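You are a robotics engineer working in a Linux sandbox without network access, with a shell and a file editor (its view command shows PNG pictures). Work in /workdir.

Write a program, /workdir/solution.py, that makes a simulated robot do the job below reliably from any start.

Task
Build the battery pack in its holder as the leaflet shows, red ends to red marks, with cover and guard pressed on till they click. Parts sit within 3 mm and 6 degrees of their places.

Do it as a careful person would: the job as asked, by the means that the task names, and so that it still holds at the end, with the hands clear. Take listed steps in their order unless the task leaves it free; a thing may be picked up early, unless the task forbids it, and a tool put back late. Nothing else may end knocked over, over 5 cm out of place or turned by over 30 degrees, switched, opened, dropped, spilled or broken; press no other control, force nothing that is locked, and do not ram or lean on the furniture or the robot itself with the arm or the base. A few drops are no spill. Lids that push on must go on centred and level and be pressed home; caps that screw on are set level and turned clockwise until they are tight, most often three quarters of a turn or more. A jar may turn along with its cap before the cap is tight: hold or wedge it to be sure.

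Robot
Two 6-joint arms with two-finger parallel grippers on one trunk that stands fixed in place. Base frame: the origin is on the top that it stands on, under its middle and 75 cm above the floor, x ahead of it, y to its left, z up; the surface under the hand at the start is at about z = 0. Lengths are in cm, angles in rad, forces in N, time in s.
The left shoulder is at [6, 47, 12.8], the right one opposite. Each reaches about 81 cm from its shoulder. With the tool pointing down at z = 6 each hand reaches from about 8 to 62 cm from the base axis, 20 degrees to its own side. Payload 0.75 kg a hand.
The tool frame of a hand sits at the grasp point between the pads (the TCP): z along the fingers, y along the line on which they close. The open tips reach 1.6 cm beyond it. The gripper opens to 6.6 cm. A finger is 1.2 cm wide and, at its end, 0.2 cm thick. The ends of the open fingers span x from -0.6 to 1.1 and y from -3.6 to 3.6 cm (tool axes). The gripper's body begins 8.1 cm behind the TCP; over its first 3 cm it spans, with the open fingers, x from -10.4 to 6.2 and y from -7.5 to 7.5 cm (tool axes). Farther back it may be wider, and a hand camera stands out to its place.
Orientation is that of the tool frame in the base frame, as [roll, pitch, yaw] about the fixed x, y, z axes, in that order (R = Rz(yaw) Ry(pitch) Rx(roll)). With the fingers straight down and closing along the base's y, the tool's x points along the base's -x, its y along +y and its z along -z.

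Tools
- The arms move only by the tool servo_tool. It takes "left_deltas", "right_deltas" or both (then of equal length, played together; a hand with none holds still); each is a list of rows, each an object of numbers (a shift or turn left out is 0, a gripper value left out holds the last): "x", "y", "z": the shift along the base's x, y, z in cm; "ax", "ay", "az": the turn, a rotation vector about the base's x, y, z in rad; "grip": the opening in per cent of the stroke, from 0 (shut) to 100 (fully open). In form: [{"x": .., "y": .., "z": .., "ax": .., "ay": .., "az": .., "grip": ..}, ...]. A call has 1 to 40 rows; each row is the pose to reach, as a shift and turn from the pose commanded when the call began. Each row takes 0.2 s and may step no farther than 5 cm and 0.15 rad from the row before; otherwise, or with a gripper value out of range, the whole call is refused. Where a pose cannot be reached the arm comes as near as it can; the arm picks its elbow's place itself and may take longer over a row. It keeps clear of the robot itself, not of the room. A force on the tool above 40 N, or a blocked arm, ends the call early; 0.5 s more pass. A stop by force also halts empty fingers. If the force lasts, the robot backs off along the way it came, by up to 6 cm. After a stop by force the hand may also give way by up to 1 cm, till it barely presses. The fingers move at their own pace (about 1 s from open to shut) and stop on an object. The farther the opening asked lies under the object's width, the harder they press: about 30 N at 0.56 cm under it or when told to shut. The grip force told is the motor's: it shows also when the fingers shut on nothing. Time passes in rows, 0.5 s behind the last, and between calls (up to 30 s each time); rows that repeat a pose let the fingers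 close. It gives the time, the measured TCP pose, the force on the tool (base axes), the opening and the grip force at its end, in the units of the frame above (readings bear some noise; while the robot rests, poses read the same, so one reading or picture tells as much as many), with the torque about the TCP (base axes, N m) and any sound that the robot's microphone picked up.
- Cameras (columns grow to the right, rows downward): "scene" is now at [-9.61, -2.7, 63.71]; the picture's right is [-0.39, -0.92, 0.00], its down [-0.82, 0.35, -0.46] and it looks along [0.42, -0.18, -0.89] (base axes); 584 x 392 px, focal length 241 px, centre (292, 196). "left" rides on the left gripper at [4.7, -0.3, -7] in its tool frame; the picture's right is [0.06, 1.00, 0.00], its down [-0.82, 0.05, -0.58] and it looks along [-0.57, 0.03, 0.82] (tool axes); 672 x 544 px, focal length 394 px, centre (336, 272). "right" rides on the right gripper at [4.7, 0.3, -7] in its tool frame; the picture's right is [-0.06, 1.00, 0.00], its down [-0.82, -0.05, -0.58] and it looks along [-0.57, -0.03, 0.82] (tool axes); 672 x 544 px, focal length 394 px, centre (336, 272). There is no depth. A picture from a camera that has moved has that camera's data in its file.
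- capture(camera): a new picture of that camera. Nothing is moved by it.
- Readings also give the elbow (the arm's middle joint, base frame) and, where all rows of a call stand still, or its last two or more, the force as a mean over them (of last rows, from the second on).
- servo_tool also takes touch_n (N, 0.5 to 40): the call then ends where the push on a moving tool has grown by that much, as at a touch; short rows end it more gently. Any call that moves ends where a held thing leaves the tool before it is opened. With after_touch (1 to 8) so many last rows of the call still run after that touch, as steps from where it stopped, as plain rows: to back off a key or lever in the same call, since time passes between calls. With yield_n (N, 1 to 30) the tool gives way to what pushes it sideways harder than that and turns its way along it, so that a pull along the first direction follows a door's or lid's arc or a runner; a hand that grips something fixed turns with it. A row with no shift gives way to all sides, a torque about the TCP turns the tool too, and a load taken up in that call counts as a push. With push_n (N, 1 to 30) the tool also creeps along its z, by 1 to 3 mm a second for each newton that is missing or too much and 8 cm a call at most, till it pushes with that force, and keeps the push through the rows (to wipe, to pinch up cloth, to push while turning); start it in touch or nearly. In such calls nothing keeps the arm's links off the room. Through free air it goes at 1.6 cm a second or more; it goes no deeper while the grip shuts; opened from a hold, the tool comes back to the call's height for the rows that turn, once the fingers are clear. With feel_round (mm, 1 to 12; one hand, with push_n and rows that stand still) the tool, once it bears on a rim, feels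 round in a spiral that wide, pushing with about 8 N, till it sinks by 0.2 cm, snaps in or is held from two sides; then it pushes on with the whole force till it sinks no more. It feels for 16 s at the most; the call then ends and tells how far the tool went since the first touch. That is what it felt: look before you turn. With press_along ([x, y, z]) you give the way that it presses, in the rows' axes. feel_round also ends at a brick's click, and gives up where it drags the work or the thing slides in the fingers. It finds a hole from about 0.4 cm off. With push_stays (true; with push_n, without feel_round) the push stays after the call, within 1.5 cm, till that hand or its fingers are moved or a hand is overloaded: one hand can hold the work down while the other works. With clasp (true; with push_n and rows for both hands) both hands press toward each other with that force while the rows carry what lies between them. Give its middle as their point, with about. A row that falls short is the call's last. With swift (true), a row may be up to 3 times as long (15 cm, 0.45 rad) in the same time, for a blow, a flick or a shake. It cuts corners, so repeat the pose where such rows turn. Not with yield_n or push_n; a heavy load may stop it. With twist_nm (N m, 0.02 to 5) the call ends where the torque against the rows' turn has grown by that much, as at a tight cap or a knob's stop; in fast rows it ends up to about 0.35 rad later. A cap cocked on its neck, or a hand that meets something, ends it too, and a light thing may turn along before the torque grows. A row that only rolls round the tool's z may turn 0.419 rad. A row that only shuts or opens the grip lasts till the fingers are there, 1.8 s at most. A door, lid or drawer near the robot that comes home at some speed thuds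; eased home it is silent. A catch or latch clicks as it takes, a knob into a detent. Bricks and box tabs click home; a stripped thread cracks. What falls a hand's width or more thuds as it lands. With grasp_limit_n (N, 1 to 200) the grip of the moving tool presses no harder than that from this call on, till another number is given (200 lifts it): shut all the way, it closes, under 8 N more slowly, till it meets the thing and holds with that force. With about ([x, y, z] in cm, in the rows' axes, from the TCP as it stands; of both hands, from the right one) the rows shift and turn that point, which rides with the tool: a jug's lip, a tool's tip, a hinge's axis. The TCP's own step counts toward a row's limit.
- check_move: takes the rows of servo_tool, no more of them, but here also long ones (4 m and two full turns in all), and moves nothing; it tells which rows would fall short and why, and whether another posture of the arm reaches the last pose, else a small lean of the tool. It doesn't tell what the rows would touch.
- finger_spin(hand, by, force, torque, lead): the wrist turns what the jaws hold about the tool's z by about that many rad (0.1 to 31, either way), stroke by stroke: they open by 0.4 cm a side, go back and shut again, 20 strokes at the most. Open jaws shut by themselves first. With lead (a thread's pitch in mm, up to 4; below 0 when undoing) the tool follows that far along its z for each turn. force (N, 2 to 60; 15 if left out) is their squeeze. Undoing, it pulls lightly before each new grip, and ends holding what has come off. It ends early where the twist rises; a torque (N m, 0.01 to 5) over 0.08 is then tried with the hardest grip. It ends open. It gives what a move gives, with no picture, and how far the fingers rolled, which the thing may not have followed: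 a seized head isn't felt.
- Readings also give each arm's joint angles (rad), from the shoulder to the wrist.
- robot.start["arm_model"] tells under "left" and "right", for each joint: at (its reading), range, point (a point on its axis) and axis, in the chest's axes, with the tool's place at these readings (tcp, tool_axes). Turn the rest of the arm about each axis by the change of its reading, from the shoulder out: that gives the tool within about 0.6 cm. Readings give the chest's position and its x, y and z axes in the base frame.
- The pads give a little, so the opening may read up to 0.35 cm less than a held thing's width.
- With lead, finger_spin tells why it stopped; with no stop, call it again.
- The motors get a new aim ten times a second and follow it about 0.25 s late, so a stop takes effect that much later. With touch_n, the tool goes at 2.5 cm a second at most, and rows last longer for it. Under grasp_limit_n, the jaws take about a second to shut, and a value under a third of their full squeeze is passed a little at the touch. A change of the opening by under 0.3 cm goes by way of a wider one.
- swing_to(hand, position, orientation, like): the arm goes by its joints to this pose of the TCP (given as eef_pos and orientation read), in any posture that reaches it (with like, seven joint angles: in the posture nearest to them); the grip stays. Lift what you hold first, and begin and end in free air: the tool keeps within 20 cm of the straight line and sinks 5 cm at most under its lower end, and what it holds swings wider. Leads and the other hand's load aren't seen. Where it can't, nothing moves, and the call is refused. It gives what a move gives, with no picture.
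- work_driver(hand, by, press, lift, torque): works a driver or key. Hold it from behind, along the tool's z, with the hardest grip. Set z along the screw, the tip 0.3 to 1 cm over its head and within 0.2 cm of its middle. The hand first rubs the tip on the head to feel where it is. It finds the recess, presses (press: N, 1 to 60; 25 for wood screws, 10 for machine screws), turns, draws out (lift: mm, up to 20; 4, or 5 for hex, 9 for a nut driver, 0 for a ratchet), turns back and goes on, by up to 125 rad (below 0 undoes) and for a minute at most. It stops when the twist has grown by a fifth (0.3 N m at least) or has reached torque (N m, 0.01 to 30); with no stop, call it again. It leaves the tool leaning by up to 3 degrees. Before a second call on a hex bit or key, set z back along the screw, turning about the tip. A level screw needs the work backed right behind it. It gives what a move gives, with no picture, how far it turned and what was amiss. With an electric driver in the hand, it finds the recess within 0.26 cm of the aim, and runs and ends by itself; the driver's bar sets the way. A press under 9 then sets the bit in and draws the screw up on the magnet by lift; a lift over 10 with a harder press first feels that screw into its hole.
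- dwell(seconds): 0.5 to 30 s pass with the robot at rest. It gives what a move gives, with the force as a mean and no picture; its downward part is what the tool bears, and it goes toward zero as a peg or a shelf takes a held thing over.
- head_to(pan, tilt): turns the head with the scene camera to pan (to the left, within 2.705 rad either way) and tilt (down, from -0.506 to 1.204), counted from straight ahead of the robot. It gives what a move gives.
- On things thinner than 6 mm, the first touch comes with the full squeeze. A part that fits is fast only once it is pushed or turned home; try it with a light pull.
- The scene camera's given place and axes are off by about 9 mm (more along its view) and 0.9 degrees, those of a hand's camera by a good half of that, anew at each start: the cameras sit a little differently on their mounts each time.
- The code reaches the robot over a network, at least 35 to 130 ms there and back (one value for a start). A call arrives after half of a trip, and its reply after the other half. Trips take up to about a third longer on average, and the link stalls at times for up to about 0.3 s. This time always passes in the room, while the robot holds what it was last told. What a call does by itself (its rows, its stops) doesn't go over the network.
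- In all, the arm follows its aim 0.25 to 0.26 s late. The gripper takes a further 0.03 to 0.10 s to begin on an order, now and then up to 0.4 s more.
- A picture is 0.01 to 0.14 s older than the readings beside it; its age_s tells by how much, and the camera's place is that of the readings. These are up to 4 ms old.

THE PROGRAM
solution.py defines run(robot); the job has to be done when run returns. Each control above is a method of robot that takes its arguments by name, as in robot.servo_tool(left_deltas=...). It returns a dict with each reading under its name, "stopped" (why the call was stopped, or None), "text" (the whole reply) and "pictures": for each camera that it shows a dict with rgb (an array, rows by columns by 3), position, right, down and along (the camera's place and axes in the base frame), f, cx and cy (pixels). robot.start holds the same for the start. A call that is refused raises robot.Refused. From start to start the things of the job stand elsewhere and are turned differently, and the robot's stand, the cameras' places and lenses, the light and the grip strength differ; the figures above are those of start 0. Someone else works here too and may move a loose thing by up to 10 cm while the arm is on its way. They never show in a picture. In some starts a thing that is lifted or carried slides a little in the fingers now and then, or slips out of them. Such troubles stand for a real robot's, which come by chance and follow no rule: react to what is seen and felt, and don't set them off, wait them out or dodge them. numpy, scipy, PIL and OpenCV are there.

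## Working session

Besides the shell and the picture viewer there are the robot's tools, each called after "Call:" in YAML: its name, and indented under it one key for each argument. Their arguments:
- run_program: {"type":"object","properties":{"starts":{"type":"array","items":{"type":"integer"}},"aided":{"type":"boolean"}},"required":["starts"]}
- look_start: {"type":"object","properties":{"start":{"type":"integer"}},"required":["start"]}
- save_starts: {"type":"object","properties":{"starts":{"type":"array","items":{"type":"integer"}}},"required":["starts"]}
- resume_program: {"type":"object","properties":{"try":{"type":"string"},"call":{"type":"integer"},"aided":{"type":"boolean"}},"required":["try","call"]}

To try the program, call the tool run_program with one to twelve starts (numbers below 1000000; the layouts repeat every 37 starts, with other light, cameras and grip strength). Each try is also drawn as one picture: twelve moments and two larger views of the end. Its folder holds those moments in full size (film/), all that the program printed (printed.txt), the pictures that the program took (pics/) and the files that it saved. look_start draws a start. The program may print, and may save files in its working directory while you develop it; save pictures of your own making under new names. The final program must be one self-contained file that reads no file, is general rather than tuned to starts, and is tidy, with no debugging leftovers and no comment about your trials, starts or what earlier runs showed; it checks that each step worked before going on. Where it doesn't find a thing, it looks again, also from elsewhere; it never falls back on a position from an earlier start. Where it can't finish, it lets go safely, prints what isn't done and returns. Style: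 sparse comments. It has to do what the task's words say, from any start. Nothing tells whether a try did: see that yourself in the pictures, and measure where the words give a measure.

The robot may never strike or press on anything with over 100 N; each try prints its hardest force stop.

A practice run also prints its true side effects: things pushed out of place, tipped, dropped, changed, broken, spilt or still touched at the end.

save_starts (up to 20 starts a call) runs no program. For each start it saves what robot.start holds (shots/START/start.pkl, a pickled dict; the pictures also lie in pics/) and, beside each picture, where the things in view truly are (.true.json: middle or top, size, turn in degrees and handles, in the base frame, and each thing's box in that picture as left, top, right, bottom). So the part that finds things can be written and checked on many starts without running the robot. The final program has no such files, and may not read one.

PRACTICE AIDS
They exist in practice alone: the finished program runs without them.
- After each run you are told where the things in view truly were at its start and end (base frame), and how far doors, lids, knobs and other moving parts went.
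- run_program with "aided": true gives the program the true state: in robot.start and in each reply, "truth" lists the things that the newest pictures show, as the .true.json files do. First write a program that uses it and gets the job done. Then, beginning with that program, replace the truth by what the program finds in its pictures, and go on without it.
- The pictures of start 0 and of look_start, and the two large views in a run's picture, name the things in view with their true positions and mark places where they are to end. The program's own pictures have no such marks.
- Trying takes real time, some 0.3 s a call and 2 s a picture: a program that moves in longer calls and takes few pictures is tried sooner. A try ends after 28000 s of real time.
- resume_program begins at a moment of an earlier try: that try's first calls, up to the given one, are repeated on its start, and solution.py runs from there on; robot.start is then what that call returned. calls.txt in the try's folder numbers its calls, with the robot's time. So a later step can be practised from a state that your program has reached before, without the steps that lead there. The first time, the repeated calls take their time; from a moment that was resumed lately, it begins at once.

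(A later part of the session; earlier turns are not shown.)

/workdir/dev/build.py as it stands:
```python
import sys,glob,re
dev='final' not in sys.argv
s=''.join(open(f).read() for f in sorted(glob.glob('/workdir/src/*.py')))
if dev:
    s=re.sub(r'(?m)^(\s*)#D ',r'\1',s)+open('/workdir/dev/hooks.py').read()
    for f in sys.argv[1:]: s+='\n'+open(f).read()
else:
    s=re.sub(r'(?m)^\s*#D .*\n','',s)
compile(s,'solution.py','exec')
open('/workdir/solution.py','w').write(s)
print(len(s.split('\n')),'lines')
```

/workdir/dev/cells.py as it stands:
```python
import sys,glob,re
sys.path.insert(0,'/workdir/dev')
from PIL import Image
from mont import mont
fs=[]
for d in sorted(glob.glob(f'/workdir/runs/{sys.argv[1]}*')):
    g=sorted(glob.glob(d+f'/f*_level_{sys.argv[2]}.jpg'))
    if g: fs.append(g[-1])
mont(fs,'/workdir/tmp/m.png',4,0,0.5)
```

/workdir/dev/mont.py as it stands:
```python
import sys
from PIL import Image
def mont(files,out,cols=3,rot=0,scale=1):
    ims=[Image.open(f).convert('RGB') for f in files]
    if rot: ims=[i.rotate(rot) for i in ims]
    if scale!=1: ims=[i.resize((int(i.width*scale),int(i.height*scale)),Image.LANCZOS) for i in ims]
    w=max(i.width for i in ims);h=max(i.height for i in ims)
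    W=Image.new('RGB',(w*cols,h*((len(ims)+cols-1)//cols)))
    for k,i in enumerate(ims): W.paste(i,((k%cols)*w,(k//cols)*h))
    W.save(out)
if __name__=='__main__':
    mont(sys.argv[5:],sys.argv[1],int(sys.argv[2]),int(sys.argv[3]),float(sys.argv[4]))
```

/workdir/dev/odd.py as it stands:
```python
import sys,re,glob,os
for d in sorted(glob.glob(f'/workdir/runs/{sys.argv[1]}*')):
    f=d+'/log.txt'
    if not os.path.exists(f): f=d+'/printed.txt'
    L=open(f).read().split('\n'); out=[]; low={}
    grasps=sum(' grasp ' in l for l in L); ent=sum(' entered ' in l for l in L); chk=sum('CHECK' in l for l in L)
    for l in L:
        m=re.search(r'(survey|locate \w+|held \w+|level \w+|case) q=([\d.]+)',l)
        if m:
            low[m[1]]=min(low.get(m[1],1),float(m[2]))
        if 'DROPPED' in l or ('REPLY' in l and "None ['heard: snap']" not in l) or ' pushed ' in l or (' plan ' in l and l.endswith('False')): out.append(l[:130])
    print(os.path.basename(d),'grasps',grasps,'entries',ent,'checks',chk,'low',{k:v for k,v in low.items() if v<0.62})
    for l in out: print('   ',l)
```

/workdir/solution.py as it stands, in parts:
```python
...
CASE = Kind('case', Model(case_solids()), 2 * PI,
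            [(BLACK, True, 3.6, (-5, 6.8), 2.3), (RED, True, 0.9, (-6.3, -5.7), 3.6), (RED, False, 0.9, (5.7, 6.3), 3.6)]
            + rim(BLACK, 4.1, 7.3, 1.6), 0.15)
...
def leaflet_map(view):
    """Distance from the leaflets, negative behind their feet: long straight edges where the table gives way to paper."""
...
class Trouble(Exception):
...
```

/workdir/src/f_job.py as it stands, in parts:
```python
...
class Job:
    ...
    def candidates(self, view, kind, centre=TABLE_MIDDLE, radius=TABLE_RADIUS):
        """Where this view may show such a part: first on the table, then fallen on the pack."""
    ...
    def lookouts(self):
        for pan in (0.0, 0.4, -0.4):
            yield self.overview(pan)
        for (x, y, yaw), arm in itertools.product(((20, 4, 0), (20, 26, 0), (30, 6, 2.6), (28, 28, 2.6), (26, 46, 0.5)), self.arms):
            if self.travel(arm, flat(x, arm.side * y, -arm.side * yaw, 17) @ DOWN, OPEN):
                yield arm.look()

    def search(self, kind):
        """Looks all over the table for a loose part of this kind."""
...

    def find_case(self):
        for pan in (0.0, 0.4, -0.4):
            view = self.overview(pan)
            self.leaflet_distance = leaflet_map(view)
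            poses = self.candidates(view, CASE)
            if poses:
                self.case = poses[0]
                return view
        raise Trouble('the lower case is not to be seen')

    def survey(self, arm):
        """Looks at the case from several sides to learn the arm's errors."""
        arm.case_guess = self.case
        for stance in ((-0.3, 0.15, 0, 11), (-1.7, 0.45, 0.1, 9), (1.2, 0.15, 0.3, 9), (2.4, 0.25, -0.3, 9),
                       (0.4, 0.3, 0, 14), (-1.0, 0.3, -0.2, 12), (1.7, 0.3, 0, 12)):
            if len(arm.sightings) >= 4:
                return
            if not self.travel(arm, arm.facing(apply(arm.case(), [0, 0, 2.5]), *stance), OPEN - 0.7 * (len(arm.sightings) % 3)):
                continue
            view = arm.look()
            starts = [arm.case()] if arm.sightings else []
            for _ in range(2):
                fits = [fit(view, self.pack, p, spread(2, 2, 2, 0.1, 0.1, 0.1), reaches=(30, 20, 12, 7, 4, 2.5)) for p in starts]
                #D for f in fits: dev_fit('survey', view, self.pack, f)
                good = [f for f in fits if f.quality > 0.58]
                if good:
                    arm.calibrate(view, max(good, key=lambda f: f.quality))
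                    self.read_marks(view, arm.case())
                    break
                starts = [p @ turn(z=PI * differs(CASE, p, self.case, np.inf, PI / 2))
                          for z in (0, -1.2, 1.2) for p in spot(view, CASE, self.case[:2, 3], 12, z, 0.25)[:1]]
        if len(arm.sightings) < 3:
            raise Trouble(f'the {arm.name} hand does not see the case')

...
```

Call:
run_program:
  starts: [93,101,96,100,95,97]
  aided: true

```text
start 93: the program ran to its end; ended at 358 s after 256 calls; force stops 0; side effects: none; picture: runs/028_start93/film.png
truly, at the start (base frame, cm): battery cell middle [14.8, 34.4, 1.7], turned -120.0 degrees; battery cell middle [12.6, 30.4, 1.7], turned -120.0 degrees; battery cell middle [10.3, 26.4, 1.7], turned -120.0 degrees; battery cell middle [8.0, 22.4, 1.7], turned -120.0 degrees; battery cell middle [5.8, 18.4, 1.7], turned -120.0 degrees; cell clamp middle [24.3, 25.4, 0.5], turned -67.0 degrees; circuit board middle [12.1, -18.3, 1.0], turned -4.0 degrees; pack cover middle [30.3, -18.2, 2.8], turned -168.0 degrees; terminal guard middle [17.3, -32.3, 0.8], turned 98.0 degrees; lower pack case middle [22.0, 1.0, 3.3], turned -90.0 degrees; battery pack leaflet middle [46.3, 22.3, 13.3], turned -89.0 degrees; stereo camera leaflet middle [54.1, -23.0, 13.3], turned 90.0 degrees; cell cradle middle [10.3, 26.5, 0.6], turned -120.0 degrees
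truly, at the end (base frame, cm): battery cell middle [14.8, 34.4, 1.7], turned -120.0 degrees; battery cell middle [12.6, 30.4, 1.7], turned -120.0 degrees; battery cell middle [10.3, 26.4, 1.7], turned -120.0 degrees; battery cell middle [8.0, 22.4, 1.7], turned -120.0 degrees; battery cell middle [5.7, 18.4, 1.7], turned -120.0 degrees; cell clamp middle [32.0, 20.3, 0.5], turned -68.0 degrees; circuit board middle [12.1, -18.3, 1.0], turned -4.0 degrees; pack cover middle [22.0, 1.0, 4.8], turned -90.0 degrees; terminal guard middle [22.0, 1.0, 7.1], turned 90.0 degrees; cell cradle middle [10.3, 26.5, 0.6], turned -120.0 degrees; battery pack leaflet middle [46.3, 22.3, 13.3], turned -89.0 degrees; stereo camera leaflet middle [54.1, -23.0, 13.3], turned 90.0 degrees

start 101: the program ran to its end; ended at 336 s after 246 calls; force stops 0; side effects: none; picture: runs/028_start101/film.png
truly, at the start (base frame, cm): battery cell middle [13.7, 36.2, 1.7], turned -86.0 degrees; battery cell middle [14.0, 31.6, 1.7], turned -86.0 degrees; battery cell middle [14.3, 27.0, 1.7], turned -86.0 degrees; battery cell middle [14.6, 22.4, 1.7], turned -86.0 degrees; battery cell middle [14.8, 17.8, 1.7], turned -86.0 degrees; cell clamp middle [27.1, 26.6, 0.5], turned 76.0 degrees; circuit board middle [14.0, -33.7, 1.0], turned -157.0 degrees; pack cover middle [32.8, -26.2, 2.8], turned -16.0 degrees; terminal guard middle [33.3, -37.1, 0.8], turned 98.0 degrees; lower pack case middle [27.0, 1.0, 3.3], turned -90.0 degrees; cell cradle middle [14.3, 27.1, 0.6], turned -86.0 degrees; battery pack leaflet middle [58.5, 28.3, 13.3], turned -94.0 degrees; stereo camera leaflet middle [59.1, -23.0, 13.3], turned 90.0 degrees
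truly, at the end (base frame, cm): battery cell middle [13.7, 36.2, 1.7], turned -86.0 degrees; battery cell middle [14.0, 31.6, 1.7], turned -86.0 degrees; battery cell middle [14.3, 27.0, 1.7], turned -86.0 degrees; battery cell middle [14.6, 22.4, 1.7], turned -86.0 degrees; battery cell middle [14.8, 17.8, 1.7], turned -86.0 degrees; cell clamp middle [27.1, 26.6, 0.5], turned 76.0 degrees; circuit board middle [14.0, -33.7, 1.0], turned -157.0 degrees; pack cover middle [27.0, 1.0, 4.8], turned 90.0 degrees; terminal guard middle [27.0, 1.0, 7.1], turned 90.0 degrees; cell cradle middle [14.3, 27.1, 0.6], turned -86.0 degrees; battery pack leaflet middle [58.5, 28.3, 13.3], turned -94.0 degrees; stereo camera leaflet middle [59.1, -23.0, 13.3], turned 90.0 degrees

start 96: the program ran to its end; ended at 397 s after 289 calls; force stops 0; side effects: none; picture: runs/028_start96/film.png
truly, at the start (base frame, cm): battery cell middle [11.8, 27.6, 1.7], turned -72.0 degrees; battery cell middle [13.2, 23.2, 1.7], turned -72.0 degrees; battery cell middle [14.6, 18.8, 1.7], turned -72.0 degrees; battery cell middle [16.0, 14.5, 1.7], turned -72.0 degrees; battery cell middle [17.4, 10.1, 1.7], turned -72.0 degrees; cell clamp middle [37.8, 30.3, 0.5], turned 133.0 degrees; circuit board middle [10.3, -8.0, 1.0], turned -104.0 degrees; pack cover middle [27.2, -34.1, 2.8], turned 31.0 degrees; terminal guard middle [5.5, -24.1, 0.8], turned 14.0 degrees; lower pack case middle [27.0, -4.0, 3.3], turned -90.0 degrees; cell cradle middle [14.6, 18.9, 0.6], turned -72.0 degrees; battery pack leaflet middle [58.6, 21.7, 13.3], turned -91.0 degrees; stereo camera leaflet middle [59.1, -28.0, 13.3], turned 90.0 degrees
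truly, at the end (base frame, cm): battery cell middle [11.8, 27.6, 1.7], turned -72.0 degrees; battery cell middle [13.2, 23.2, 1.7], turned -72.0 degrees; battery cell middle [14.6, 18.8, 1.7], turned -72.0 degrees; battery cell middle [16.0, 14.5, 1.7], turned -72.0 degrees; battery cell middle [17.4, 10.1, 1.7], turned -72.0 degrees; cell clamp middle [37.8, 30.3, 0.5], turned 133.0 degrees; circuit board middle [10.3, -8.0, 1.0], turned -104.0 degrees; pack cover middle [27.0, -4.0, 4.8], turned -90.0 degrees; terminal guard middle [27.0, -4.0, 7.1], turned 90.0 degrees; cell cradle middle [14.6, 18.9, 0.6], turned -72.0 degrees; stereo camera leaflet middle [59.1, -28.0, 13.3], turned 90.0 degrees; battery pack leaflet middle [58.6, 21.7, 13.3], turned -91.0 degrees

start 100: the program ran to its end; ended at 387 s after 314 calls; force stops 0; side effects: none; picture: runs/028_start100/film.png
truly, at the start (base frame, cm): battery cell middle [24.2, 39.4, 1.7], turned -67.0 degrees; battery cell middle [25.9, 35.1, 1.7], turned -67.0 degrees; battery cell middle [27.7, 30.9, 1.7], turned -67.0 degrees; battery cell middle [29.5, 26.6, 1.7], turned -67.0 degrees; battery cell middle [31.2, 22.4, 1.7], turned -67.0 degrees; cell clamp middle [9.2, 31.0, 0.5], turned 143.0 degrees; circuit board middle [5.8, -20.3, 1.0], turned -130.0 degrees; pack cover middle [32.7, -18.4, 2.8], turned 154.0 degrees; terminal guard middle [26.7, -28.9, 0.8], turned -171.0 degrees; cell cradle middle [27.7, 30.9, 0.6], turned -67.0 degrees; battery pack leaflet middle [52.1, 34.1, 13.3], turned -81.0 degrees; stereo camera leaflet middle [54.1, -18.0, 13.3], turned 90.0 degrees; lower pack case middle [22.0, 6.0, 3.3], turned -90.0 degrees
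truly, at the end (base frame, cm): battery cell middle [24.2, 39.4, 1.7], turned -67.0 degrees; battery cell middle [25.9, 35.1, 1.7], turned -67.0 degrees; battery cell middle [27.7, 30.9, 1.7], turned -67.0 degrees; battery cell middle [29.5, 26.6, 1.7], turned -67.0 degrees; battery cell middle [31.2, 22.4, 1.7], turned -67.0 degrees; cell clamp middle [9.2, 31.0, 0.5], turned 143.0 degrees; circuit board middle [5.8, -20.3, 1.0], turned -130.0 degrees; pack cover middle [22.0, 6.0, 4.8], turned -90.0 degrees; terminal guard middle [22.0, 6.0, 7.1], turned 90.0 degrees; cell cradle middle [27.7, 30.9, 0.6], turned -67.0 degrees; battery pack leaflet middle [52.1, 34.1, 13.3], turned -81.0 degrees; stereo camera leaflet middle [54.1, -18.0, 13.3], turned 90.0 degrees; lower pack case middle [22.0, 6.0, 3.3], turned -90.0 degrees

start 95: the program ran to its end; ended at 351 s after 258 calls; force stops 0; side effects: none; picture: runs/028_start95/film.png
truly, at the start (base frame, cm): battery cell middle [25.6, 32.6, 1.7], turned -57.0 degrees; battery cell middle [28.1, 28.7, 1.7], turned -57.0 degrees; battery cell middle [30.6, 24.9, 1.7], turned -57.0 degrees; battery cell middle [33.1, 21.0, 1.7], turned -57.0 degrees; battery cell middle [35.6, 17.2, 1.7], turned -57.0 degrees; cell clamp middle [38.0, -6.5, 0.5], turned -101.0 degrees; circuit board middle [21.2, -18.9, 1.0], turned 180.0 degrees; pack cover middle [34.0, -34.5, 2.8], turned -62.0 degrees; terminal guard middle [18.4, -35.1, 0.8], turned 136.0 degrees; lower pack case middle [27.0, -4.0, 3.3], turned -90.0 degrees; cell cradle middle [30.6, 24.9, 0.6], turned -57.0 degrees; battery pack leaflet middle [58.3, 22.6, 13.3], turned -103.0 degrees; stereo camera leaflet middle [59.1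, -28.0, 13.3], turned 90.0 degrees
truly, at the end (base frame, cm): battery cell middle [25.6, 32.6, 1.7], turned -57.0 degrees; battery cell middle [28.1, 28.7, 1.7], turned -57.0 degrees; battery cell middle [30.6, 24.9, 1.7], turned -57.0 degrees; battery cell middle [33.1, 21.0, 1.7], turned -57.0 degrees; battery cell middle [35.6, 17.2, 1.7], turned -57.0 degrees; cell clamp middle [38.0, -6.6, 0.5], turned -101.0 degrees; circuit board middle [21.2, -19.0, 1.0], turned 179.0 degrees; pack cover middle [27.0, -4.0, 4.8], turned -90.0 degrees; terminal guard middle [27.0, -4.0, 7.1], turned -90.0 degrees; cell cradle middle [30.6, 24.9, 0.6], turned -57.0 degrees; stereo camera leaflet middle [59.1, -28.0, 13.3], turned 90.0 degrees; battery pack leaflet middle [58.3, 22.6, 13.3], turned -103.0 degrees

start 97: the program ran to its end; ended at 462 s after 347 calls; force stops 0; side effects: none; picture: runs/028_start97/film.png
truly, at the start (base frame, cm): battery cell middle [9.2, 31.4, 1.7], turned -75.0 degrees; battery cell middle [10.4, 26.9, 1.7], turned -75.0 degrees; battery cell middle [11.6, 22.5, 1.7], turned -75.0 degrees; battery cell middle [12.7, 18.0, 1.7], turned -75.0 degrees; battery cell middle [13.9, 13.6, 1.7], turned -75.0 degrees; cell clamp middle [31.3, 27.1, 0.5], turned -144.0 degrees; circuit board middle [8.6, -31.9, 1.0], turned 110.0 degrees; pack cover middle [34.9, -48.1, 2.8], turned -23.0 degrees; terminal guard middle [39.7, -19.0, 0.8], turned -101.0 degrees; battery pack leaflet middle [55.2, 19.6, 13.3], turned -87.0 degrees; lower pack case middle [27.0, -4.0, 3.3], turned -90.0 degrees; cell cradle middle [11.6, 22.6, 0.6], turned -75.0 degrees; stereo camera leaflet middle [59.1, -28.0, 13.3], turned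 90.0 degrees
truly, at the end (base frame, cm): battery cell middle [9.2, 31.4, 1.7], turned -75.0 degrees; battery cell middle [10.4, 26.9, 1.7], turned -75.0 degrees; battery cell middle [11.6, 22.5, 1.7], turned -75.0 degrees; battery cell middle [12.7, 18.0, 1.7], turned -75.0 degrees; battery cell middle [13.9, 13.6, 1.7], turned -75.0 degrees; cell clamp middle [31.3, 27.1, 0.5], turned -144.0 degrees; circuit board middle [8.6, -31.9, 1.0], turned 110.0 degrees; pack cover middle [27.0, -4.0, 4.8], turned -90.0 degrees; terminal guard middle [27.0, -4.0, 7.1], turned -90.0 degrees; cell cradle middle [11.6, 22.6, 0.6], turned -75.0 degrees; stereo camera leaflet middle [59.1, -28.0, 13.3], turned 90.0 degrees; battery pack leaflet middle [55.2, 19.6, 13.3], turned -87.0 degrees; lower pack case middle [27.0, -4.0, 3.3], turned -90.0 degrees
```

```bash
cd /workdir && cp -r src tmp/src_028 && python3 dev/build.py
```

```text
1583 lines
```

Call:
run_program:
  starts: [104,105,106,107,108,109,110,111,112,113,114,115]

```text
start 104: the program ran to its end; ended at 568 s after 480 calls; force stops 0; side effects: none; picture: runs/029_start104/film.png
truly, at the start (base frame, cm): battery cell middle [7.1, 26.9, 1.7], turned -66.0 degrees; battery cell middle [8.9, 22.7, 1.7], turned -66.0 degrees; battery cell middle [10.8, 18.5, 1.7], turned -66.0 degrees; battery cell middle [12.7, 14.3, 1.7], turned -66.0 degrees; battery cell middle [14.6, 10.1, 1.7], turned -66.0 degrees; cell clamp middle [25.5, 29.1, 0.5], turned -61.0 degrees; circuit board middle [21.3, -18.5, 1.0], turned 28.0 degrees; pack cover middle [40.3, -8.3, 2.8], turned 93.0 degrees; terminal guard middle [32.1, -39.9, 0.8], turned 4.0 degrees; lower pack case middle [27.0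, 6.0, 3.3], turned -90.0 degrees; battery pack leaflet middle [56.5, 28.9, 13.3], turned -84.0 degrees; cell cradle middle [10.8, 18.5, 0.6], turned -66.0 degrees; stereo camera leaflet middle [59.1, -18.0, 13.3], turned 90.0 degrees
truly, at the end (base frame, cm): battery cell middle [26.9, 6.0, 2.9], turned 90.0 degrees; battery cell middle [26.9, 8.2, 2.9], turned -90.0 degrees; battery cell middle [26.9, 3.8, 2.9], turned 90.0 degrees; battery cell middle [26.9, 10.5, 2.9], turned 90.0 degrees; battery cell middle [27.0, 1.6, 2.9], turned -90.0 degrees; cell clamp middle [27.0, 6.0, 4.3], turned -90.0 degrees; circuit board middle [27.0, 6.0, 5.8], turned -90.0 degrees; pack cover middle [27.0, 6.0, 4.8], turned -90.0 degrees; terminal guard middle [27.0, 6.0, 7.1], turned -89.0 degrees; desktop computer plug middle [8.8, -71.0, 7.5], turned 90.0 degrees; cell cradle middle [10.8, 18.7, 0.6], turned -66.0 degrees; battery pack leaflet middle [56.5, 28.9, 13.3], turned -84.0 degrees; lower pack case middle [27.0, 6.0, 3.3], turned -90.0 degrees

start 105: the program ran to its end; ended at 549 s after 469 calls; force stops 0; side effects: none; picture: runs/029_start105/film.png
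truly, at the start (base frame, cm): battery cell middle [24.4, 36.7, 1.7], turned -60.0 degrees; battery cell middle [26.6, 32.7, 1.7], turned -60.0 degrees; battery cell middle [28.9, 28.7, 1.7], turned -60.0 degrees; battery cell middle [31.2, 24.7, 1.7], turned -60.0 degrees; battery cell middle [33.5, 20.7, 1.7], turned -60.0 degrees; cell clamp middle [16.4, 32.7, 0.5], turned 97.0 degrees; circuit board middle [20.2, -20.7, 1.0], turned -173.0 degrees; pack cover middle [37.4, -25.2, 2.8], turned -70.0 degrees; terminal guard middle [3.0, -21.0, 0.8], turned -156.0 degrees; lower pack case middle [27.0, 1.0, 3.3], turned -90.0 degrees; cell cradle middle [28.9, 28.8, 0.6], turned -60.0 degrees; battery pack leaflet middle [51.2, 30.1, 13.3], turned -88.0 degrees; stereo camera leaflet middle [59.1, -23.0, 13.3], turned 90.0 degrees
truly, at the end (base frame, cm): battery cell middle [27.0, 1.0, 2.9], turned 90.0 degrees; battery cell middle [27.0, 3.3, 2.9], turned -90.0 degrees; battery cell middle [27.1, -1.2, 2.9], turned 90.0 degrees; battery cell middle [27.1, 5.5, 2.9], turned 90.0 degrees; battery cell middle [27.1, -3.4, 2.9], turned -90.0 degrees; cell clamp middle [27.0, 1.0, 4.3], turned 90.0 degrees; circuit board middle [27.0, 1.0, 5.8], turned -90.0 degrees; pack cover middle [27.0, 1.0, 4.8], turned -90.0 degrees; terminal guard middle [27.0, 1.0, 7.1], turned 90.0 degrees; cell cradle middle [28.9, 28.8, 0.6], turned -60.0 degrees; battery pack leaflet middle [51.2, 30.1, 13.3], turned -88.0 degrees; desktop computer plug middle [8.8, -76.0, 7.5], turned 90.0 degrees; stereo camera leaflet middle [59.1, -23.0, 13.3], turned 90.0 degrees

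start 106: the program ran to its end; ended at 678 s after 524 calls; force stops 0; side effects: none; picture: runs/029_start106/film.png
truly, at the start (base frame, cm): battery cell middle [30.6, 32.1, 1.7], turned -85.0 degrees; battery cell middle [30.9, 27.5, 1.7], turned -85.0 degrees; battery cell middle [31.3, 22.9, 1.7], turned -85.0 degrees; battery cell middle [31.7, 18.4, 1.7], turned -85.0 degrees; battery cell middle [32.1, 13.8, 1.7], turned -85.0 degrees; cell clamp middle [14.9, -2.6, 0.5], turned -73.0 degrees; circuit board middle [26.2, -21.6, 1.0], turned 22.0 degrees; pack cover middle [31.7, -36.8, 2.8], turned 72.0 degrees; terminal guard middle [8.0, -34.5, 0.8], turned -1.0 degrees; battery pack leaflet middle [49.5, 28.2, 13.3], turned -94.0 degrees; cell cradle middle [31.3, 23.0, 0.6], turned -85.0 degrees; lower pack case middle [27.0, -4.0, 3.3], turned -90.0 degrees; stereo camera leaflet middle [59.1, -28.0, 13.3], turned 90.0 degrees
truly, at the end (base frame, cm): battery cell middle [27.0, -3.9, 2.9], turned -90.0 degrees; battery cell middle [27.0, -1.8, 2.9], turned -90.0 degrees; battery cell middle [27.0, -6.2, 2.9], turned 90.0 degrees; battery cell middle [27.0, 0.5, 2.9], turned 90.0 degrees; battery cell middle [27.1, -8.4, 2.9], turned -90.0 degrees; cell clamp middle [27.1, -3.9, 4.3], turned -90.0 degrees; circuit board middle [27.1, -3.9, 5.8], turned -90.0 degrees; pack cover middle [27.0, -4.0, 4.8], turned -90.0 degrees; terminal guard middle [27.0, -4.0, 7.1], turned -90.0 degrees; cell cradle middle [31.3, 23.0, 0.6], turned -85.0 degrees; battery pack leaflet middle [49.5, 28.2, 13.3], turned -94.0 degrees; stereo camera leaflet middle [59.1, -28.0, 13.3], turned 90.0 degrees

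start 107: the program ran to its end; ended at 623 s after 513 calls; force stops 0; side effects: none; picture: runs/029_start107/film.png
truly, at the start (base frame, cm): battery cell middle [22.1, 29.4, 1.7], turned -101.0 degrees; battery cell middle [21.3, 24.8, 1.7], turned -101.0 degrees; battery cell middle [20.4, 20.3, 1.7], turned -101.0 degrees; battery cell middle [19.6, 15.8, 1.7], turned -101.0 degrees; battery cell middle [18.7, 11.3, 1.7], turned -101.0 degrees; cell clamp middle [35.7, 30.1, 0.5], turned 133.0 degrees; circuit board middle [2.8, -22.4, 1.0], turned 100.0 degrees; pack cover middle [31.3, -32.5, 2.8], turned -52.0 degrees; terminal guard middle [13.3, -12.4, 0.8], turned 23.0 degrees; battery pack leaflet middle [56.0, 24.1, 13.3], turned -89.0 degrees; lower pack case middle [27.0, -4.0, 3.3], turned -90.0 degrees; cell cradle middle [20.4, 20.4, 0.6], turned -101.0 degrees; stereo camera leaflet middle [59.1, -28.0, 13.3], turned 90.0 degrees; lens rack middle [78.0, 23.0, 0.8], turned 90.0 degrees; camera lens middle [78.0, 13.5, 2.9], turned 90.0 degrees
truly, at the end (base frame, cm): battery cell middle [27.0, -3.9, 2.9], turned 90.0 degrees; battery cell middle [27.1, -1.7, 2.9], turned -90.0 degrees; battery cell middle [27.0, -6.2, 2.9], turned 90.0 degrees; battery cell middle [27.0, 0.5, 2.9], turned 90.0 degrees; battery cell middle [27.1, -8.4, 2.9], turned -90.0 degrees; cell clamp middle [27.0, -4.0, 4.3], turned 90.0 degrees; pack cover middle [27.0, -4.0, 4.8], turned -90.0 degrees; terminal guard middle [27.0, -4.0, 7.1], turned -90.0 degrees; cell cradle middle [20.5, 20.4, 0.6], turned -101.0 degrees; battery pack leaflet middle [56.0, 24.1, 13.3], turned -89.0 degrees; stereo camera leaflet middle [59.1, -28.0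, 13.3], turned 90.0 degrees; lower pack case middle [27.0, -4.0, 3.3], turned -90.0 degrees

start 108: the program ran to its end; ended at 602 s after 477 calls; force stops 0; side effects: none; picture: runs/029_start108/film.png
truly, at the start (base frame, cm): battery cell middle [24.0, 32.9, 1.7], turned -68.0 degrees; battery cell middle [25.7, 28.6, 1.7], turned -68.0 degrees; battery cell middle [27.4, 24.4, 1.7], turned -68.0 degrees; battery cell middle [29.1, 20.1, 1.7], turned -68.0 degrees; battery cell middle [30.8, 15.8, 1.7], turned -68.0 degrees; cell clamp middle [5.5, 27.5, 0.5], turned -67.0 degrees; circuit board middle [41.2, -20.5, 1.0], turned -108.0 degrees; pack cover middle [24.6, -26.7, 2.8], turned -99.0 degrees; terminal guard middle [35.6, -42.9, 0.8], turned -50.0 degrees; lower pack case middle [27.0, -4.0, 3.3], turned -90.0 degrees; cell cradle middle [27.4, 24.4, 0.6], turned -68.0 degrees; battery pack leaflet middle [53.1, 26.6, 13.3], turned -79.0 degrees; stereo camera leaflet middle [59.1, -28.0, 13.3], turned 90.0 degrees
truly, at the end (base frame, cm): battery cell middle [27.1, -4.0, 2.9], turned 90.0 degrees; battery cell middle [27.0, -1.7, 2.9], turned -90.0 degrees; battery cell middle [27.0, -6.3, 2.9], turned 90.0 degrees; battery cell middle [27.1, 0.4, 2.9], turned 90.0 degrees; battery cell middle [27.1, -8.4, 2.9], turned -90.0 degrees; cell clamp middle [27.1, -4.1, 4.3], turned 90.0 degrees; circuit board middle [27.1, -4.0, 5.8], turned -90.0 degrees; pack cover middle [27.0, -4.0, 4.8], turned 90.0 degrees; terminal guard middle [27.0, -4.0, 7.1], turned -90.0 degrees; cell cradle middle [27.3, 24.6, 0.6], turned -68.0 degrees; battery pack leaflet middle [53.1, 26.6, 13.3], turned -79.0 degrees; stereo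 camera leaflet middle [59.1, -28.0, 13.3], turned 90.0 degrees

start 109: the program ran to its end; ended at 621 s after 471 calls; force stops 0; side effects: none; picture: runs/029_start109/film.png
truly, at the start (base frame, cm): battery cell middle [21.0, 36.2, 1.7], turned -103.0 degrees; battery cell middle [19.9, 31.7, 1.7], turned -103.0 degrees; battery cell middle [18.9, 27.3, 1.7], turned -103.0 degrees; battery cell middle [17.8, 22.8, 1.7], turned -103.0 degrees; battery cell middle [16.8, 18.3, 1.7], turned -103.0 degrees; cell clamp middle [41.3, 18.6, 0.5], turned 55.0 degrees; circuit board middle [12.7, -11.9, 1.0], turned 152.0 degrees; pack cover middle [33.3, -18.4, 2.8], turned 50.0 degrees; terminal guard middle [10.4, -29.1, 0.8], turned -110.0 degrees; lower pack case middle [27.0, 6.0, 3.3], turned -90.0 degrees; battery pack leaflet middle [59.6, 29.3, 13.3], turned -89.0 degrees; cell cradle middle [18.9, 27.3, 0.6], turned -103.0 degrees; stereo camera leaflet middle [59.1, -18.0, 13.3], turned 90.0 degrees
truly, at the end (base frame, cm): battery cell middle [26.9, 6.0, 2.9], turned 90.0 degrees; battery cell middle [27.0, 8.2, 2.9], turned -90.0 degrees; battery cell middle [26.9, 3.8, 2.9], turned 90.0 degrees; battery cell middle [26.9, 10.5, 2.9], turned 90.0 degrees; battery cell middle [26.9, 1.5, 2.9], turned -90.0 degrees; cell clamp middle [26.9, 6.0, 4.3], turned -90.0 degrees; circuit board middle [27.0, 6.1, 5.8], turned -90.0 degrees; pack cover middle [27.0, 6.0, 4.8], turned -90.0 degrees; terminal guard middle [27.0, 6.0, 7.1], turned 90.0 degrees; cell cradle middle [18.9, 27.4, 0.6], turned -103.0 degrees; desktop computer plug middle [8.8, -71.0, 7.5], turned 90.0 degrees; battery pack leaflet middle [59.6,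 29.3, 13.3], turned -89.0 degrees; lower pack case middle [27.0, 6.0, 3.3], turned -90.0 degrees

start 110: the program ran to its end; ended at 617 s after 510 calls; force stops 0; side effects: none; picture: runs/029_start110/film.png
truly, at the start (base frame, cm): battery cell middle [11.4, 30.4, 1.7], turned -66.0 degrees; battery cell middle [13.2, 26.1, 1.7], turned -66.0 degrees; battery cell middle [15.1, 21.9, 1.7], turned -66.0 degrees; battery cell middle [16.9, 17.7, 1.7], turned -66.0 degrees; battery cell middle [18.8, 13.5, 1.7], turned -66.0 degrees; cell clamp middle [36.4, 31.7, 0.5], turned 94.0 degrees; circuit board middle [39.1, -46.7, 1.0], turned -66.0 degrees; pack cover middle [39.1, -28.6, 2.8], turned 114.0 degrees; terminal guard middle [8.8, -34.2, 0.8], turned -59.0 degrees; lower pack case middle [27.0, -4.0, 3.3], turned -90.0 degrees; battery pack leaflet middle [61.7, 17.3, 13.3], turned -93.0 degrees; cell cradle middle [15.0, 22.0, 0.6], turned -66.0 degrees; stereo camera leaflet middle [59.1, -28.0, 13.3], turned 90.0 degrees
truly, at the end (base frame, cm): battery cell middle [27.0, -4.0, 2.9], turned 90.0 degrees; battery cell middle [27.0, -1.7, 2.9], turned -90.0 degrees; battery cell middle [27.0, -6.2, 2.9], turned 90.0 degrees; battery cell middle [27.0, 0.5, 2.9], turned 90.0 degrees; battery cell middle [27.1, -8.4, 2.9], turned -90.0 degrees; cell clamp middle [27.0, -4.0, 4.3], turned 90.0 degrees; circuit board middle [27.0, -4.0, 5.8], turned -90.0 degrees; pack cover middle [27.0, -4.0, 4.8], turned 90.0 degrees; terminal guard middle [27.0, -4.0, 7.1], turned -90.0 degrees; cell cradle middle [15.1, 22.0, 0.6], turned -66.0 degrees; stereo camera leaflet middle [59.1, -28.0, 13.3], turned 90.0 degrees;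 lower pack case middle [27.0, -4.0, 3.3], turned -90.0 degrees

start 111: the program ran to its end; ended at 600 s after 483 calls; force stops 0; side effects: none; picture: runs/029_start111/film.png
truly, at the start (base frame, cm): battery cell middle [12.9, 28.5, 1.7], turned -92.0 degrees; battery cell middle [12.8, 23.9, 1.7], turned -92.0 degrees; battery cell middle [12.6, 19.3, 1.7], turned -92.0 degrees; battery cell middle [12.5, 14.7, 1.7], turned -92.0 degrees; battery cell middle [12.3, 10.1, 1.7], turned -92.0 degrees; cell clamp middle [38.3, -3.3, 0.5], turned 85.0 degrees; circuit board middle [15.8, -13.8, 1.0], turned 89.0 degrees; pack cover middle [24.9, -48.0, 2.8], turned -69.0 degrees; terminal guard middle [14.8, -32.7, 0.8], turned 96.0 degrees; lower pack case middle [27.0, -4.0, 3.3], turned -90.0 degrees; battery pack leaflet middle [59.3, 19.0, 13.3], turned -80.0 degrees; cell cradle middle [12.7, 19.4, 0.6], turned -92.0 degrees; stereo camera leaflet middle [59.1, -28.0, 13.3], turned 90.0 degrees
truly, at the end (base frame, cm): battery cell middle [26.9, -4.1, 2.9], turned 90.0 degrees; battery cell middle [27.0, -1.8, 2.9], turned -90.0 degrees; battery cell middle [27.0, -6.3, 2.9], turned 90.0 degrees; battery cell middle [27.0, 0.5, 2.9], turned 90.0 degrees; battery cell middle [27.0, -8.4, 2.9], turned -90.0 degrees; cell clamp middle [27.0, -4.1, 4.3], turned -90.0 degrees; circuit board middle [27.0, -4.1, 5.8], turned -90.0 degrees; pack cover middle [27.0, -4.0, 4.8], turned -90.0 degrees; terminal guard middle [27.0, -4.0, 7.1], turned 90.0 degrees; cell cradle middle [12.7, 19.6, 0.6], turned -92.0 degrees; stereo camera leaflet middle [59.1, -28.0, 13.3], turned 90.0 degrees; battery pack leaflet middle [59.3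, 19.0, 13.3], turned -80.0 degrees; lower pack case middle [27.0, -4.0, 3.3], turned -90.0 degrees

start 112: the program ran to its end; ended at 618 s after 473 calls; force stops 0; side effects: none; picture: runs/029_start112/film.png
truly, at the start (base frame, cm): battery cell middle [22.8, 33.7, 1.7], turned -82.0 degrees; battery cell middle [23.5, 29.2, 1.7], turned -82.0 degrees; battery cell middle [24.1, 24.6, 1.7], turned -82.0 degrees; battery cell middle [24.8, 20.1, 1.7], turned -82.0 degrees; battery cell middle [25.4, 15.5, 1.7], turned -82.0 degrees; cell clamp middle [34.2, 35.4, 0.5], turned -116.0 degrees; circuit board middle [41.3, -3.5, 1.0], turned 63.0 degrees; pack cover middle [23.9, -29.2, 2.8], turned 47.0 degrees; terminal guard middle [26.3, -42.3, 0.8], turned 27.0 degrees; lower pack case middle [27.0, -4.0, 3.3], turned -90.0 degrees; battery pack leaflet middle [52.8, 29.0, 13.3], turned -93.0 degrees; cell cradle middle [24.1, 24.7, 0.6], turned -82.0 degrees; stereo camera leaflet middle [59.1, -28.0, 13.3], turned 90.0 degrees
truly, at the end (base frame, cm): battery cell middle [26.9, -3.9, 2.9], turned 90.0 degrees; battery cell middle [27.0, -1.8, 2.9], turned -90.0 degrees; battery cell middle [26.9, -6.2, 2.9], turned 90.0 degrees; battery cell middle [26.9, 0.5, 2.9], turned 90.0 degrees; battery cell middle [27.0, -8.5, 2.9], turned -90.0 degrees; cell clamp middle [26.9, -4.0, 4.3], turned -90.0 degrees; circuit board middle [26.9, -4.0, 5.8], turned -90.0 degrees; pack cover middle [27.0, -4.0, 4.8], turned -90.0 degrees; terminal guard middle [27.0, -4.0, 7.1], turned -90.0 degrees; cell cradle middle [24.1, 24.7, 0.6], turned -82.0 degrees; battery pack leaflet middle [52.8, 29.0, 13.3], turned -93.0 degrees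; desktop computer plug middle [8.8, -81.0, 7.5], turned 90.0 degrees; stereo camera leaflet middle [59.1, -28.0, 13.3], turned 90.0 degrees

start 113: the program ran to its end; ended at 580 s after 476 calls; force stops 0; side effects: none; picture: runs/029_start113/film.png
truly, at the start (base frame, cm): battery cell middle [17.0, 26.4, 1.7], turned -93.0 degrees; battery cell middle [16.8, 21.8, 1.7], turned -93.0 degrees; battery cell middle [16.6, 17.2, 1.7], turned -93.0 degrees; battery cell middle [16.3, 12.7, 1.7], turned -93.0 degrees; battery cell middle [16.1, 8.1, 1.7], turned -93.0 degrees; cell clamp middle [28.7, 29.9, 0.5], turned -158.0 degrees; circuit board middle [12.7, -7.4, 1.0], turned 65.0 degrees; pack cover middle [39.9, -25.0, 2.8], turned 77.0 degrees; terminal guard middle [17.3, -19.5, 0.8], turned 129.0 degrees; lower pack case middle [27.0, -4.0, 3.3], turned -90.0 degrees; battery pack leaflet middle [59.6, 18.8, 13.3], turned -82.0 degrees; cell cradle middle [16.6, 17.3, 0.6], turned -93.0 degrees; stereo camera leaflet middle [59.1, -28.0, 13.3], turned 90.0 degrees
truly, at the end (base frame, cm): battery cell middle [27.0, -3.9, 2.9], turned 90.0 degrees; battery cell middle [27.1, -1.7, 2.9], turned -90.0 degrees; battery cell middle [27.0, -6.2, 2.9], turned 90.0 degrees; battery cell middle [26.9, 0.5, 2.9], turned 90.0 degrees; battery cell middle [27.1, -8.4, 2.9], turned -90.0 degrees; cell clamp middle [27.1, -3.9, 4.3], turned -90.0 degrees; circuit board middle [27.0, -4.0, 5.8], turned -90.0 degrees; pack cover middle [27.0, -4.0, 4.8], turned -90.0 degrees; terminal guard middle [27.0, -4.0, 7.1], turned 90.0 degrees; cell cradle middle [16.6, 17.4, 0.6], turned -93.0 degrees; stereo camera leaflet middle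 [59.1, -28.0, 13.3], turned 90.0 degrees; battery pack leaflet middle [59.6, 18.8, 13.3], turned -82.0 degrees

start 114: the program ran to its end; ended at 549 s after 450 calls; force stops 0; side effects: none; picture: runs/029_start114/film.png
truly, at the start (base frame, cm): battery cell middle [36.9, 31.3, 1.7], turned -121.0 degrees; battery cell middle [34.5, 27.4, 1.7], turned -121.0 degrees; battery cell middle [32.2, 23.4, 1.7], turned -121.0 degrees; battery cell middle [29.8, 19.5, 1.7], turned -121.0 degrees; battery cell middle [27.4, 15.5, 1.7], turned -121.0 degrees; cell clamp middle [40.8, 4.3, 0.5], turned 123.0 degrees; circuit board middle [24.5, -31.1, 1.0], turned -156.0 degrees; pack cover middle [39.3, -14.6, 2.8], turned -96.0 degrees; terminal guard middle [33.0, -49.0, 0.8], turned 105.0 degrees; lower pack case middle [27.0, -4.0, 3.3], turned -90.0 degrees; cell cradle middle [32.2, 23.5, 0.6], turned -121.0 degrees; battery pack leaflet middle [58.9, 20.3, 13.3], turned -94.0 degrees; stereo camera leaflet middle [59.1, -28.0, 13.3], turned 90.0 degrees
truly, at the end (base frame, cm): battery cell middle [26.9, -4.1, 2.9], turned 90.0 degrees; battery cell middle [27.0, -1.8, 2.9], turned -90.0 degrees; battery cell middle [26.9, -6.3, 2.9], turned 90.0 degrees; battery cell middle [27.0, 0.4, 2.9], turned 90.0 degrees; battery cell middle [27.0, -8.5, 2.9], turned -90.0 degrees; cell clamp middle [27.0, -4.1, 4.3], turned 90.0 degrees; circuit board middle [26.9, -4.1, 5.8], turned -90.0 degrees; pack cover middle [27.0, -4.0, 4.8], turned 90.0 degrees; terminal guard middle [27.0, -4.0, 7.1], turned 90.0 degrees; cell cradle middle [32.2, 23.5, 0.6], turned -121.0 degrees; stereo camera leaflet middle [59.1, -28.0, 13.3],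 turned 90.0 degrees; battery pack leaflet middle [58.9, 20.3, 13.3], turned -94.0 degrees; lower pack case middle [27.0, -4.0, 3.3], turned -90.0 degrees

start 115: the program ran to its end; ended at 564 s after 467 calls; force stops 0; side effects: none; picture: runs/029_start115/film.png
truly, at the start (base frame, cm): battery cell middle [27.9, 31.0, 1.7], turned -73.0 degrees; battery cell middle [29.3, 26.6, 1.7], turned -73.0 degrees; battery cell middle [30.7, 22.2, 1.7], turned -73.0 degrees; battery cell middle [32.1, 17.8, 1.7], turned -73.0 degrees; battery cell middle [33.4, 13.5, 1.7], turned -73.0 degrees; cell clamp middle [10.5, 27.3, 0.5], turned -124.0 degrees; circuit board middle [19.2, -39.5, 1.0], turned 92.0 degrees; pack cover middle [37.3, -44.6, 2.8], turned 99.0 degrees; terminal guard middle [26.8, -20.8, 0.8], turned -155.0 degrees; cell cradle middle [30.7, 22.3, 0.6], turned -73.0 degrees; lower pack case middle [27.0, -4.0, 3.3], turned -90.0 degrees; battery pack leaflet middle [58.3, 20.6, 13.3], turned -103.0 degrees; stereo camera leaflet middle [59.1, -28.0, 13.3], turned 90.0 degrees
truly, at the end (base frame, cm): battery cell middle [26.9, -4.0, 2.9], turned 90.0 degrees; battery cell middle [26.9, -1.8, 2.9], turned -90.0 degrees; battery cell middle [26.9, -6.2, 2.9], turned 90.0 degrees; battery cell middle [26.9, 0.4, 2.9], turned 90.0 degrees; battery cell middle [26.9, -8.4, 2.9], turned -90.0 degrees; cell clamp middle [26.9, -4.0, 4.3], turned 90.0 degrees; pack cover middle [27.0, -4.0, 4.8], turned 90.0 degrees; terminal guard middle [27.0, -4.0, 7.1], turned 90.0 degrees; cell cradle middle [30.6, 22.5, 0.6], turned -72.0 degrees; stereo camera leaflet middle [59.1, -28.0, 13.3], turned 90.0 degrees; battery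 pack leaflet middle [58.3, 20.6, 13.3], turned -103.0 degrees
```

```bash
cd /workdir && python3 dev/odd.py 029 2>&1 | cut -c1-220 | head -70; python3 dev/cells.py 029 cell; cat runs/029_start*/printed.txt | head
```

```text
029_start104 grasps 9 entries 4 checks 0 low {'survey': 0.05, 'held cell': 0.57, 'case': 0.0}
029_start105 grasps 9 entries 4 checks 0 low {'survey': 0.34, 'held cell': 0.57}
029_start106 grasps 10 entries 4 checks 0 low {'survey': 0.12, 'locate cell': 0.04, 'held cell': 0.55, 'case': 0.0}
     328.8 REPLY stopped in row 12 (left hand): the held thing left the tool; the commanded pose is now the measured one []
     328.8 DROPPED cell [27.94 22.75  6.7 ] stopped in row 12 (left hand): the held thing left the tool; the commanded pose is now the
     599.3 pushed cover [ 0.02  0.05  0.01  1.3  -0.14 -0.35] [ 1.1  2.  13.1] clicks 1
029_start107 grasps 9 entries 5 checks 0 low {'survey': 0.12, 'case': 0.2}
029_start108 grasps 9 entries 4 checks 0 low {'case': 0.0}
     540.6 pushed cover [ 0.08  0.04  0.01  1.15 -0.13  0.09] [ 0.9  3.7 15. ] clicks 1
029_start109 grasps 9 entries 4 checks 0 low {'case': 0.0}
029_start110 grasps 10 entries 4 checks 10 low {'case': 0.0}
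     105.8 DROPPED cell [17.2  12.28  4.96] None
029_start111 grasps 9 entries 4 checks 0 low {'survey': 0.14, 'held cell': 0.61, 'case': 0.56}
029_start112 grasps 9 entries 4 checks 0 low {'case': 0.0}
029_start113 grasps 9 entries 4 checks 0 low {'held cell': 0.54, 'case': 0.0, 'held board': 0.59}
029_start114 grasps 9 entries 4 checks 0 low {'survey': 0.46, 'case': 0.0}
029_start115 grasps 9 entries 4 checks 0 low {'survey': 0.19, 'held cell': 0.5, 'case': 0.0}
```

View /workdir/tmp/m.png

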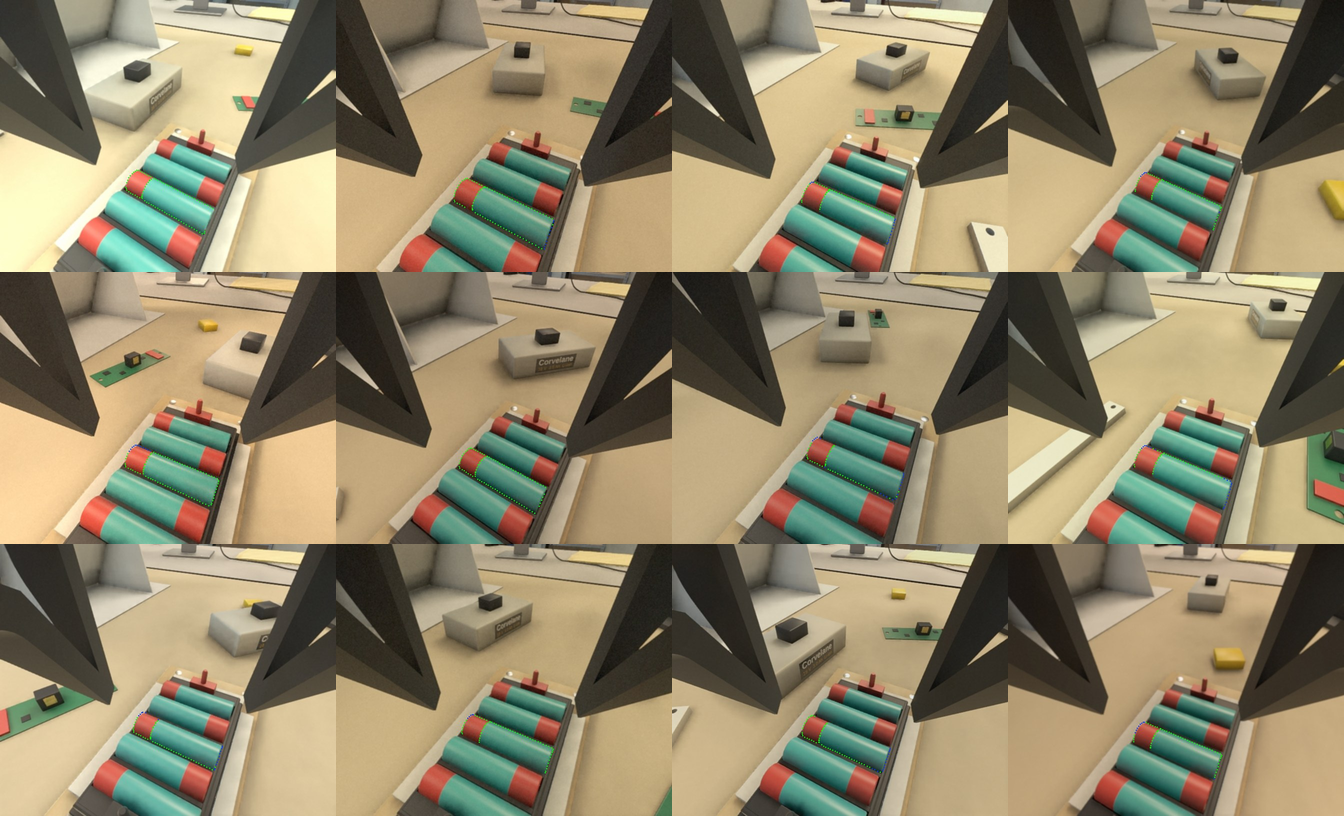

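```bash
cd /workdir && cp -r src tmp/src_029 && python3 - <<'E'
p='src/f_job.py'; s=open(p).read()
old=s[s.index("    def find_case(self):"):s.index("    def survey(self, arm):")]
new='''    def find_case(self):
        for view in self.lookouts():
            if self.leaflet_distance is None:
                self.leaflet_distance = leaflet_map(view)
            poses = self.candidates(view, CASE)
            if poses:
                self.case = poses[0]
                return view
        raise Trouble('the lower case is not to be seen')

'''
s=s.replace(old,new); open(p,'w').write(s)
E
python3 dev/build.py final && python3 - <<'E'
import ast,re,collections
s=open('/workdir/solution.py').read(); t=ast.parse(s)
words=collections.Counter(re.findall(r'[A-Za-z_]\w*',s))
defs=[n.name for n in ast.walk(t) if isinstance(n,(ast.FunctionDef,ast.ClassDef))]
for n in t.body:
    if isinstance(n,ast.Assign):
        defs+=[m.id for g in n.targets for m in ast.walk(g) if isinstance(m,ast.Name)]
print('once only:',[d for d in defs if words[d]==1])
for f in ast.walk(t):
    if isinstance(f,ast.FunctionDef):
        st={m.id for m in ast.walk(f) if isinstance(m,ast.Name) and isinstance(m.ctx,ast.Store)}|{a.arg for a in f.args.args}
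        ld={m.id for m in ast.walk(f) if isinstance(m,ast.Name) and isinstance(m.ctx,ast.Load)}
        u=st-ld-{'_','self'}
        if u: print('unused in',f.name,u)
attrs=collections.Counter((m.attr,type(m.ctx).__name__) for m in ast.walk(t) if isinstance(m,ast.Attribute))
print('attrs never read:',[a for a,c in attrs if c=='Store' and (a,'Load') not in attrs])
L=s.split('\n'); print('longest',max(map(len,L)),'over120',sum(len(l)>120 for l in L))
print([l.strip() for l in L if '#' in l])
print([l for l in L if re.search(r'open\(|truth|dev_|log\(|print\(|pickle|import ',l)])
E
python3 -m pyflakes solution.py 2>&1 | head -3
```

```text
1481 lines
once only: []
attrs never read: []
longest 143 over120 37
['# ---------------------------------------------------------------- solid models', '# ---------------------------------------------------------------- pictures', '# ---------------------------------------------------------------- the parts', "# Each lies along its y axis with its origin under its middle; a cell's origin is on its axis.", '# ---------------------------------------------------------------- the leaflets', '# They stand ahead, about across x; the map has a cell for each square cm of the table.', '# ---------------------------------------------------------------- arms', "# The left arm's joint ranges, with the first narrowed to the table in front.", "# Expected errors of the joints' zeros, the arm's foot, the fingers' place on the wrist and the case's x, y and yaw.", '# ---------------------------------------------------------------- the job', '# Heights over its seat at which a part clears the pack and at which it can catch on it.', '# -------- getting about', '# -------- finding things', '# -------- taking a part', '# -------- putting it in', '# A touch from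 below pushes the soft arm outward, so the aim lies a little toward the shoulder.']
['import copy', 'import itertools', 'from collections import namedtuple', 'import cv2', 'import numpy as np', 'from scipy.spatial.transform import Rotation', '    blue, mask = np.log(view.relative + 0.05) @ np.float32([-1, 0, 1]), np.zeros((MAP_SIZE, MAP_SIZE), np.uint8)', '            print(f\'Stopped: {trouble}. Not put in: {missing or "nothing"}.\')']
python3.13: No module named pyflakes
```

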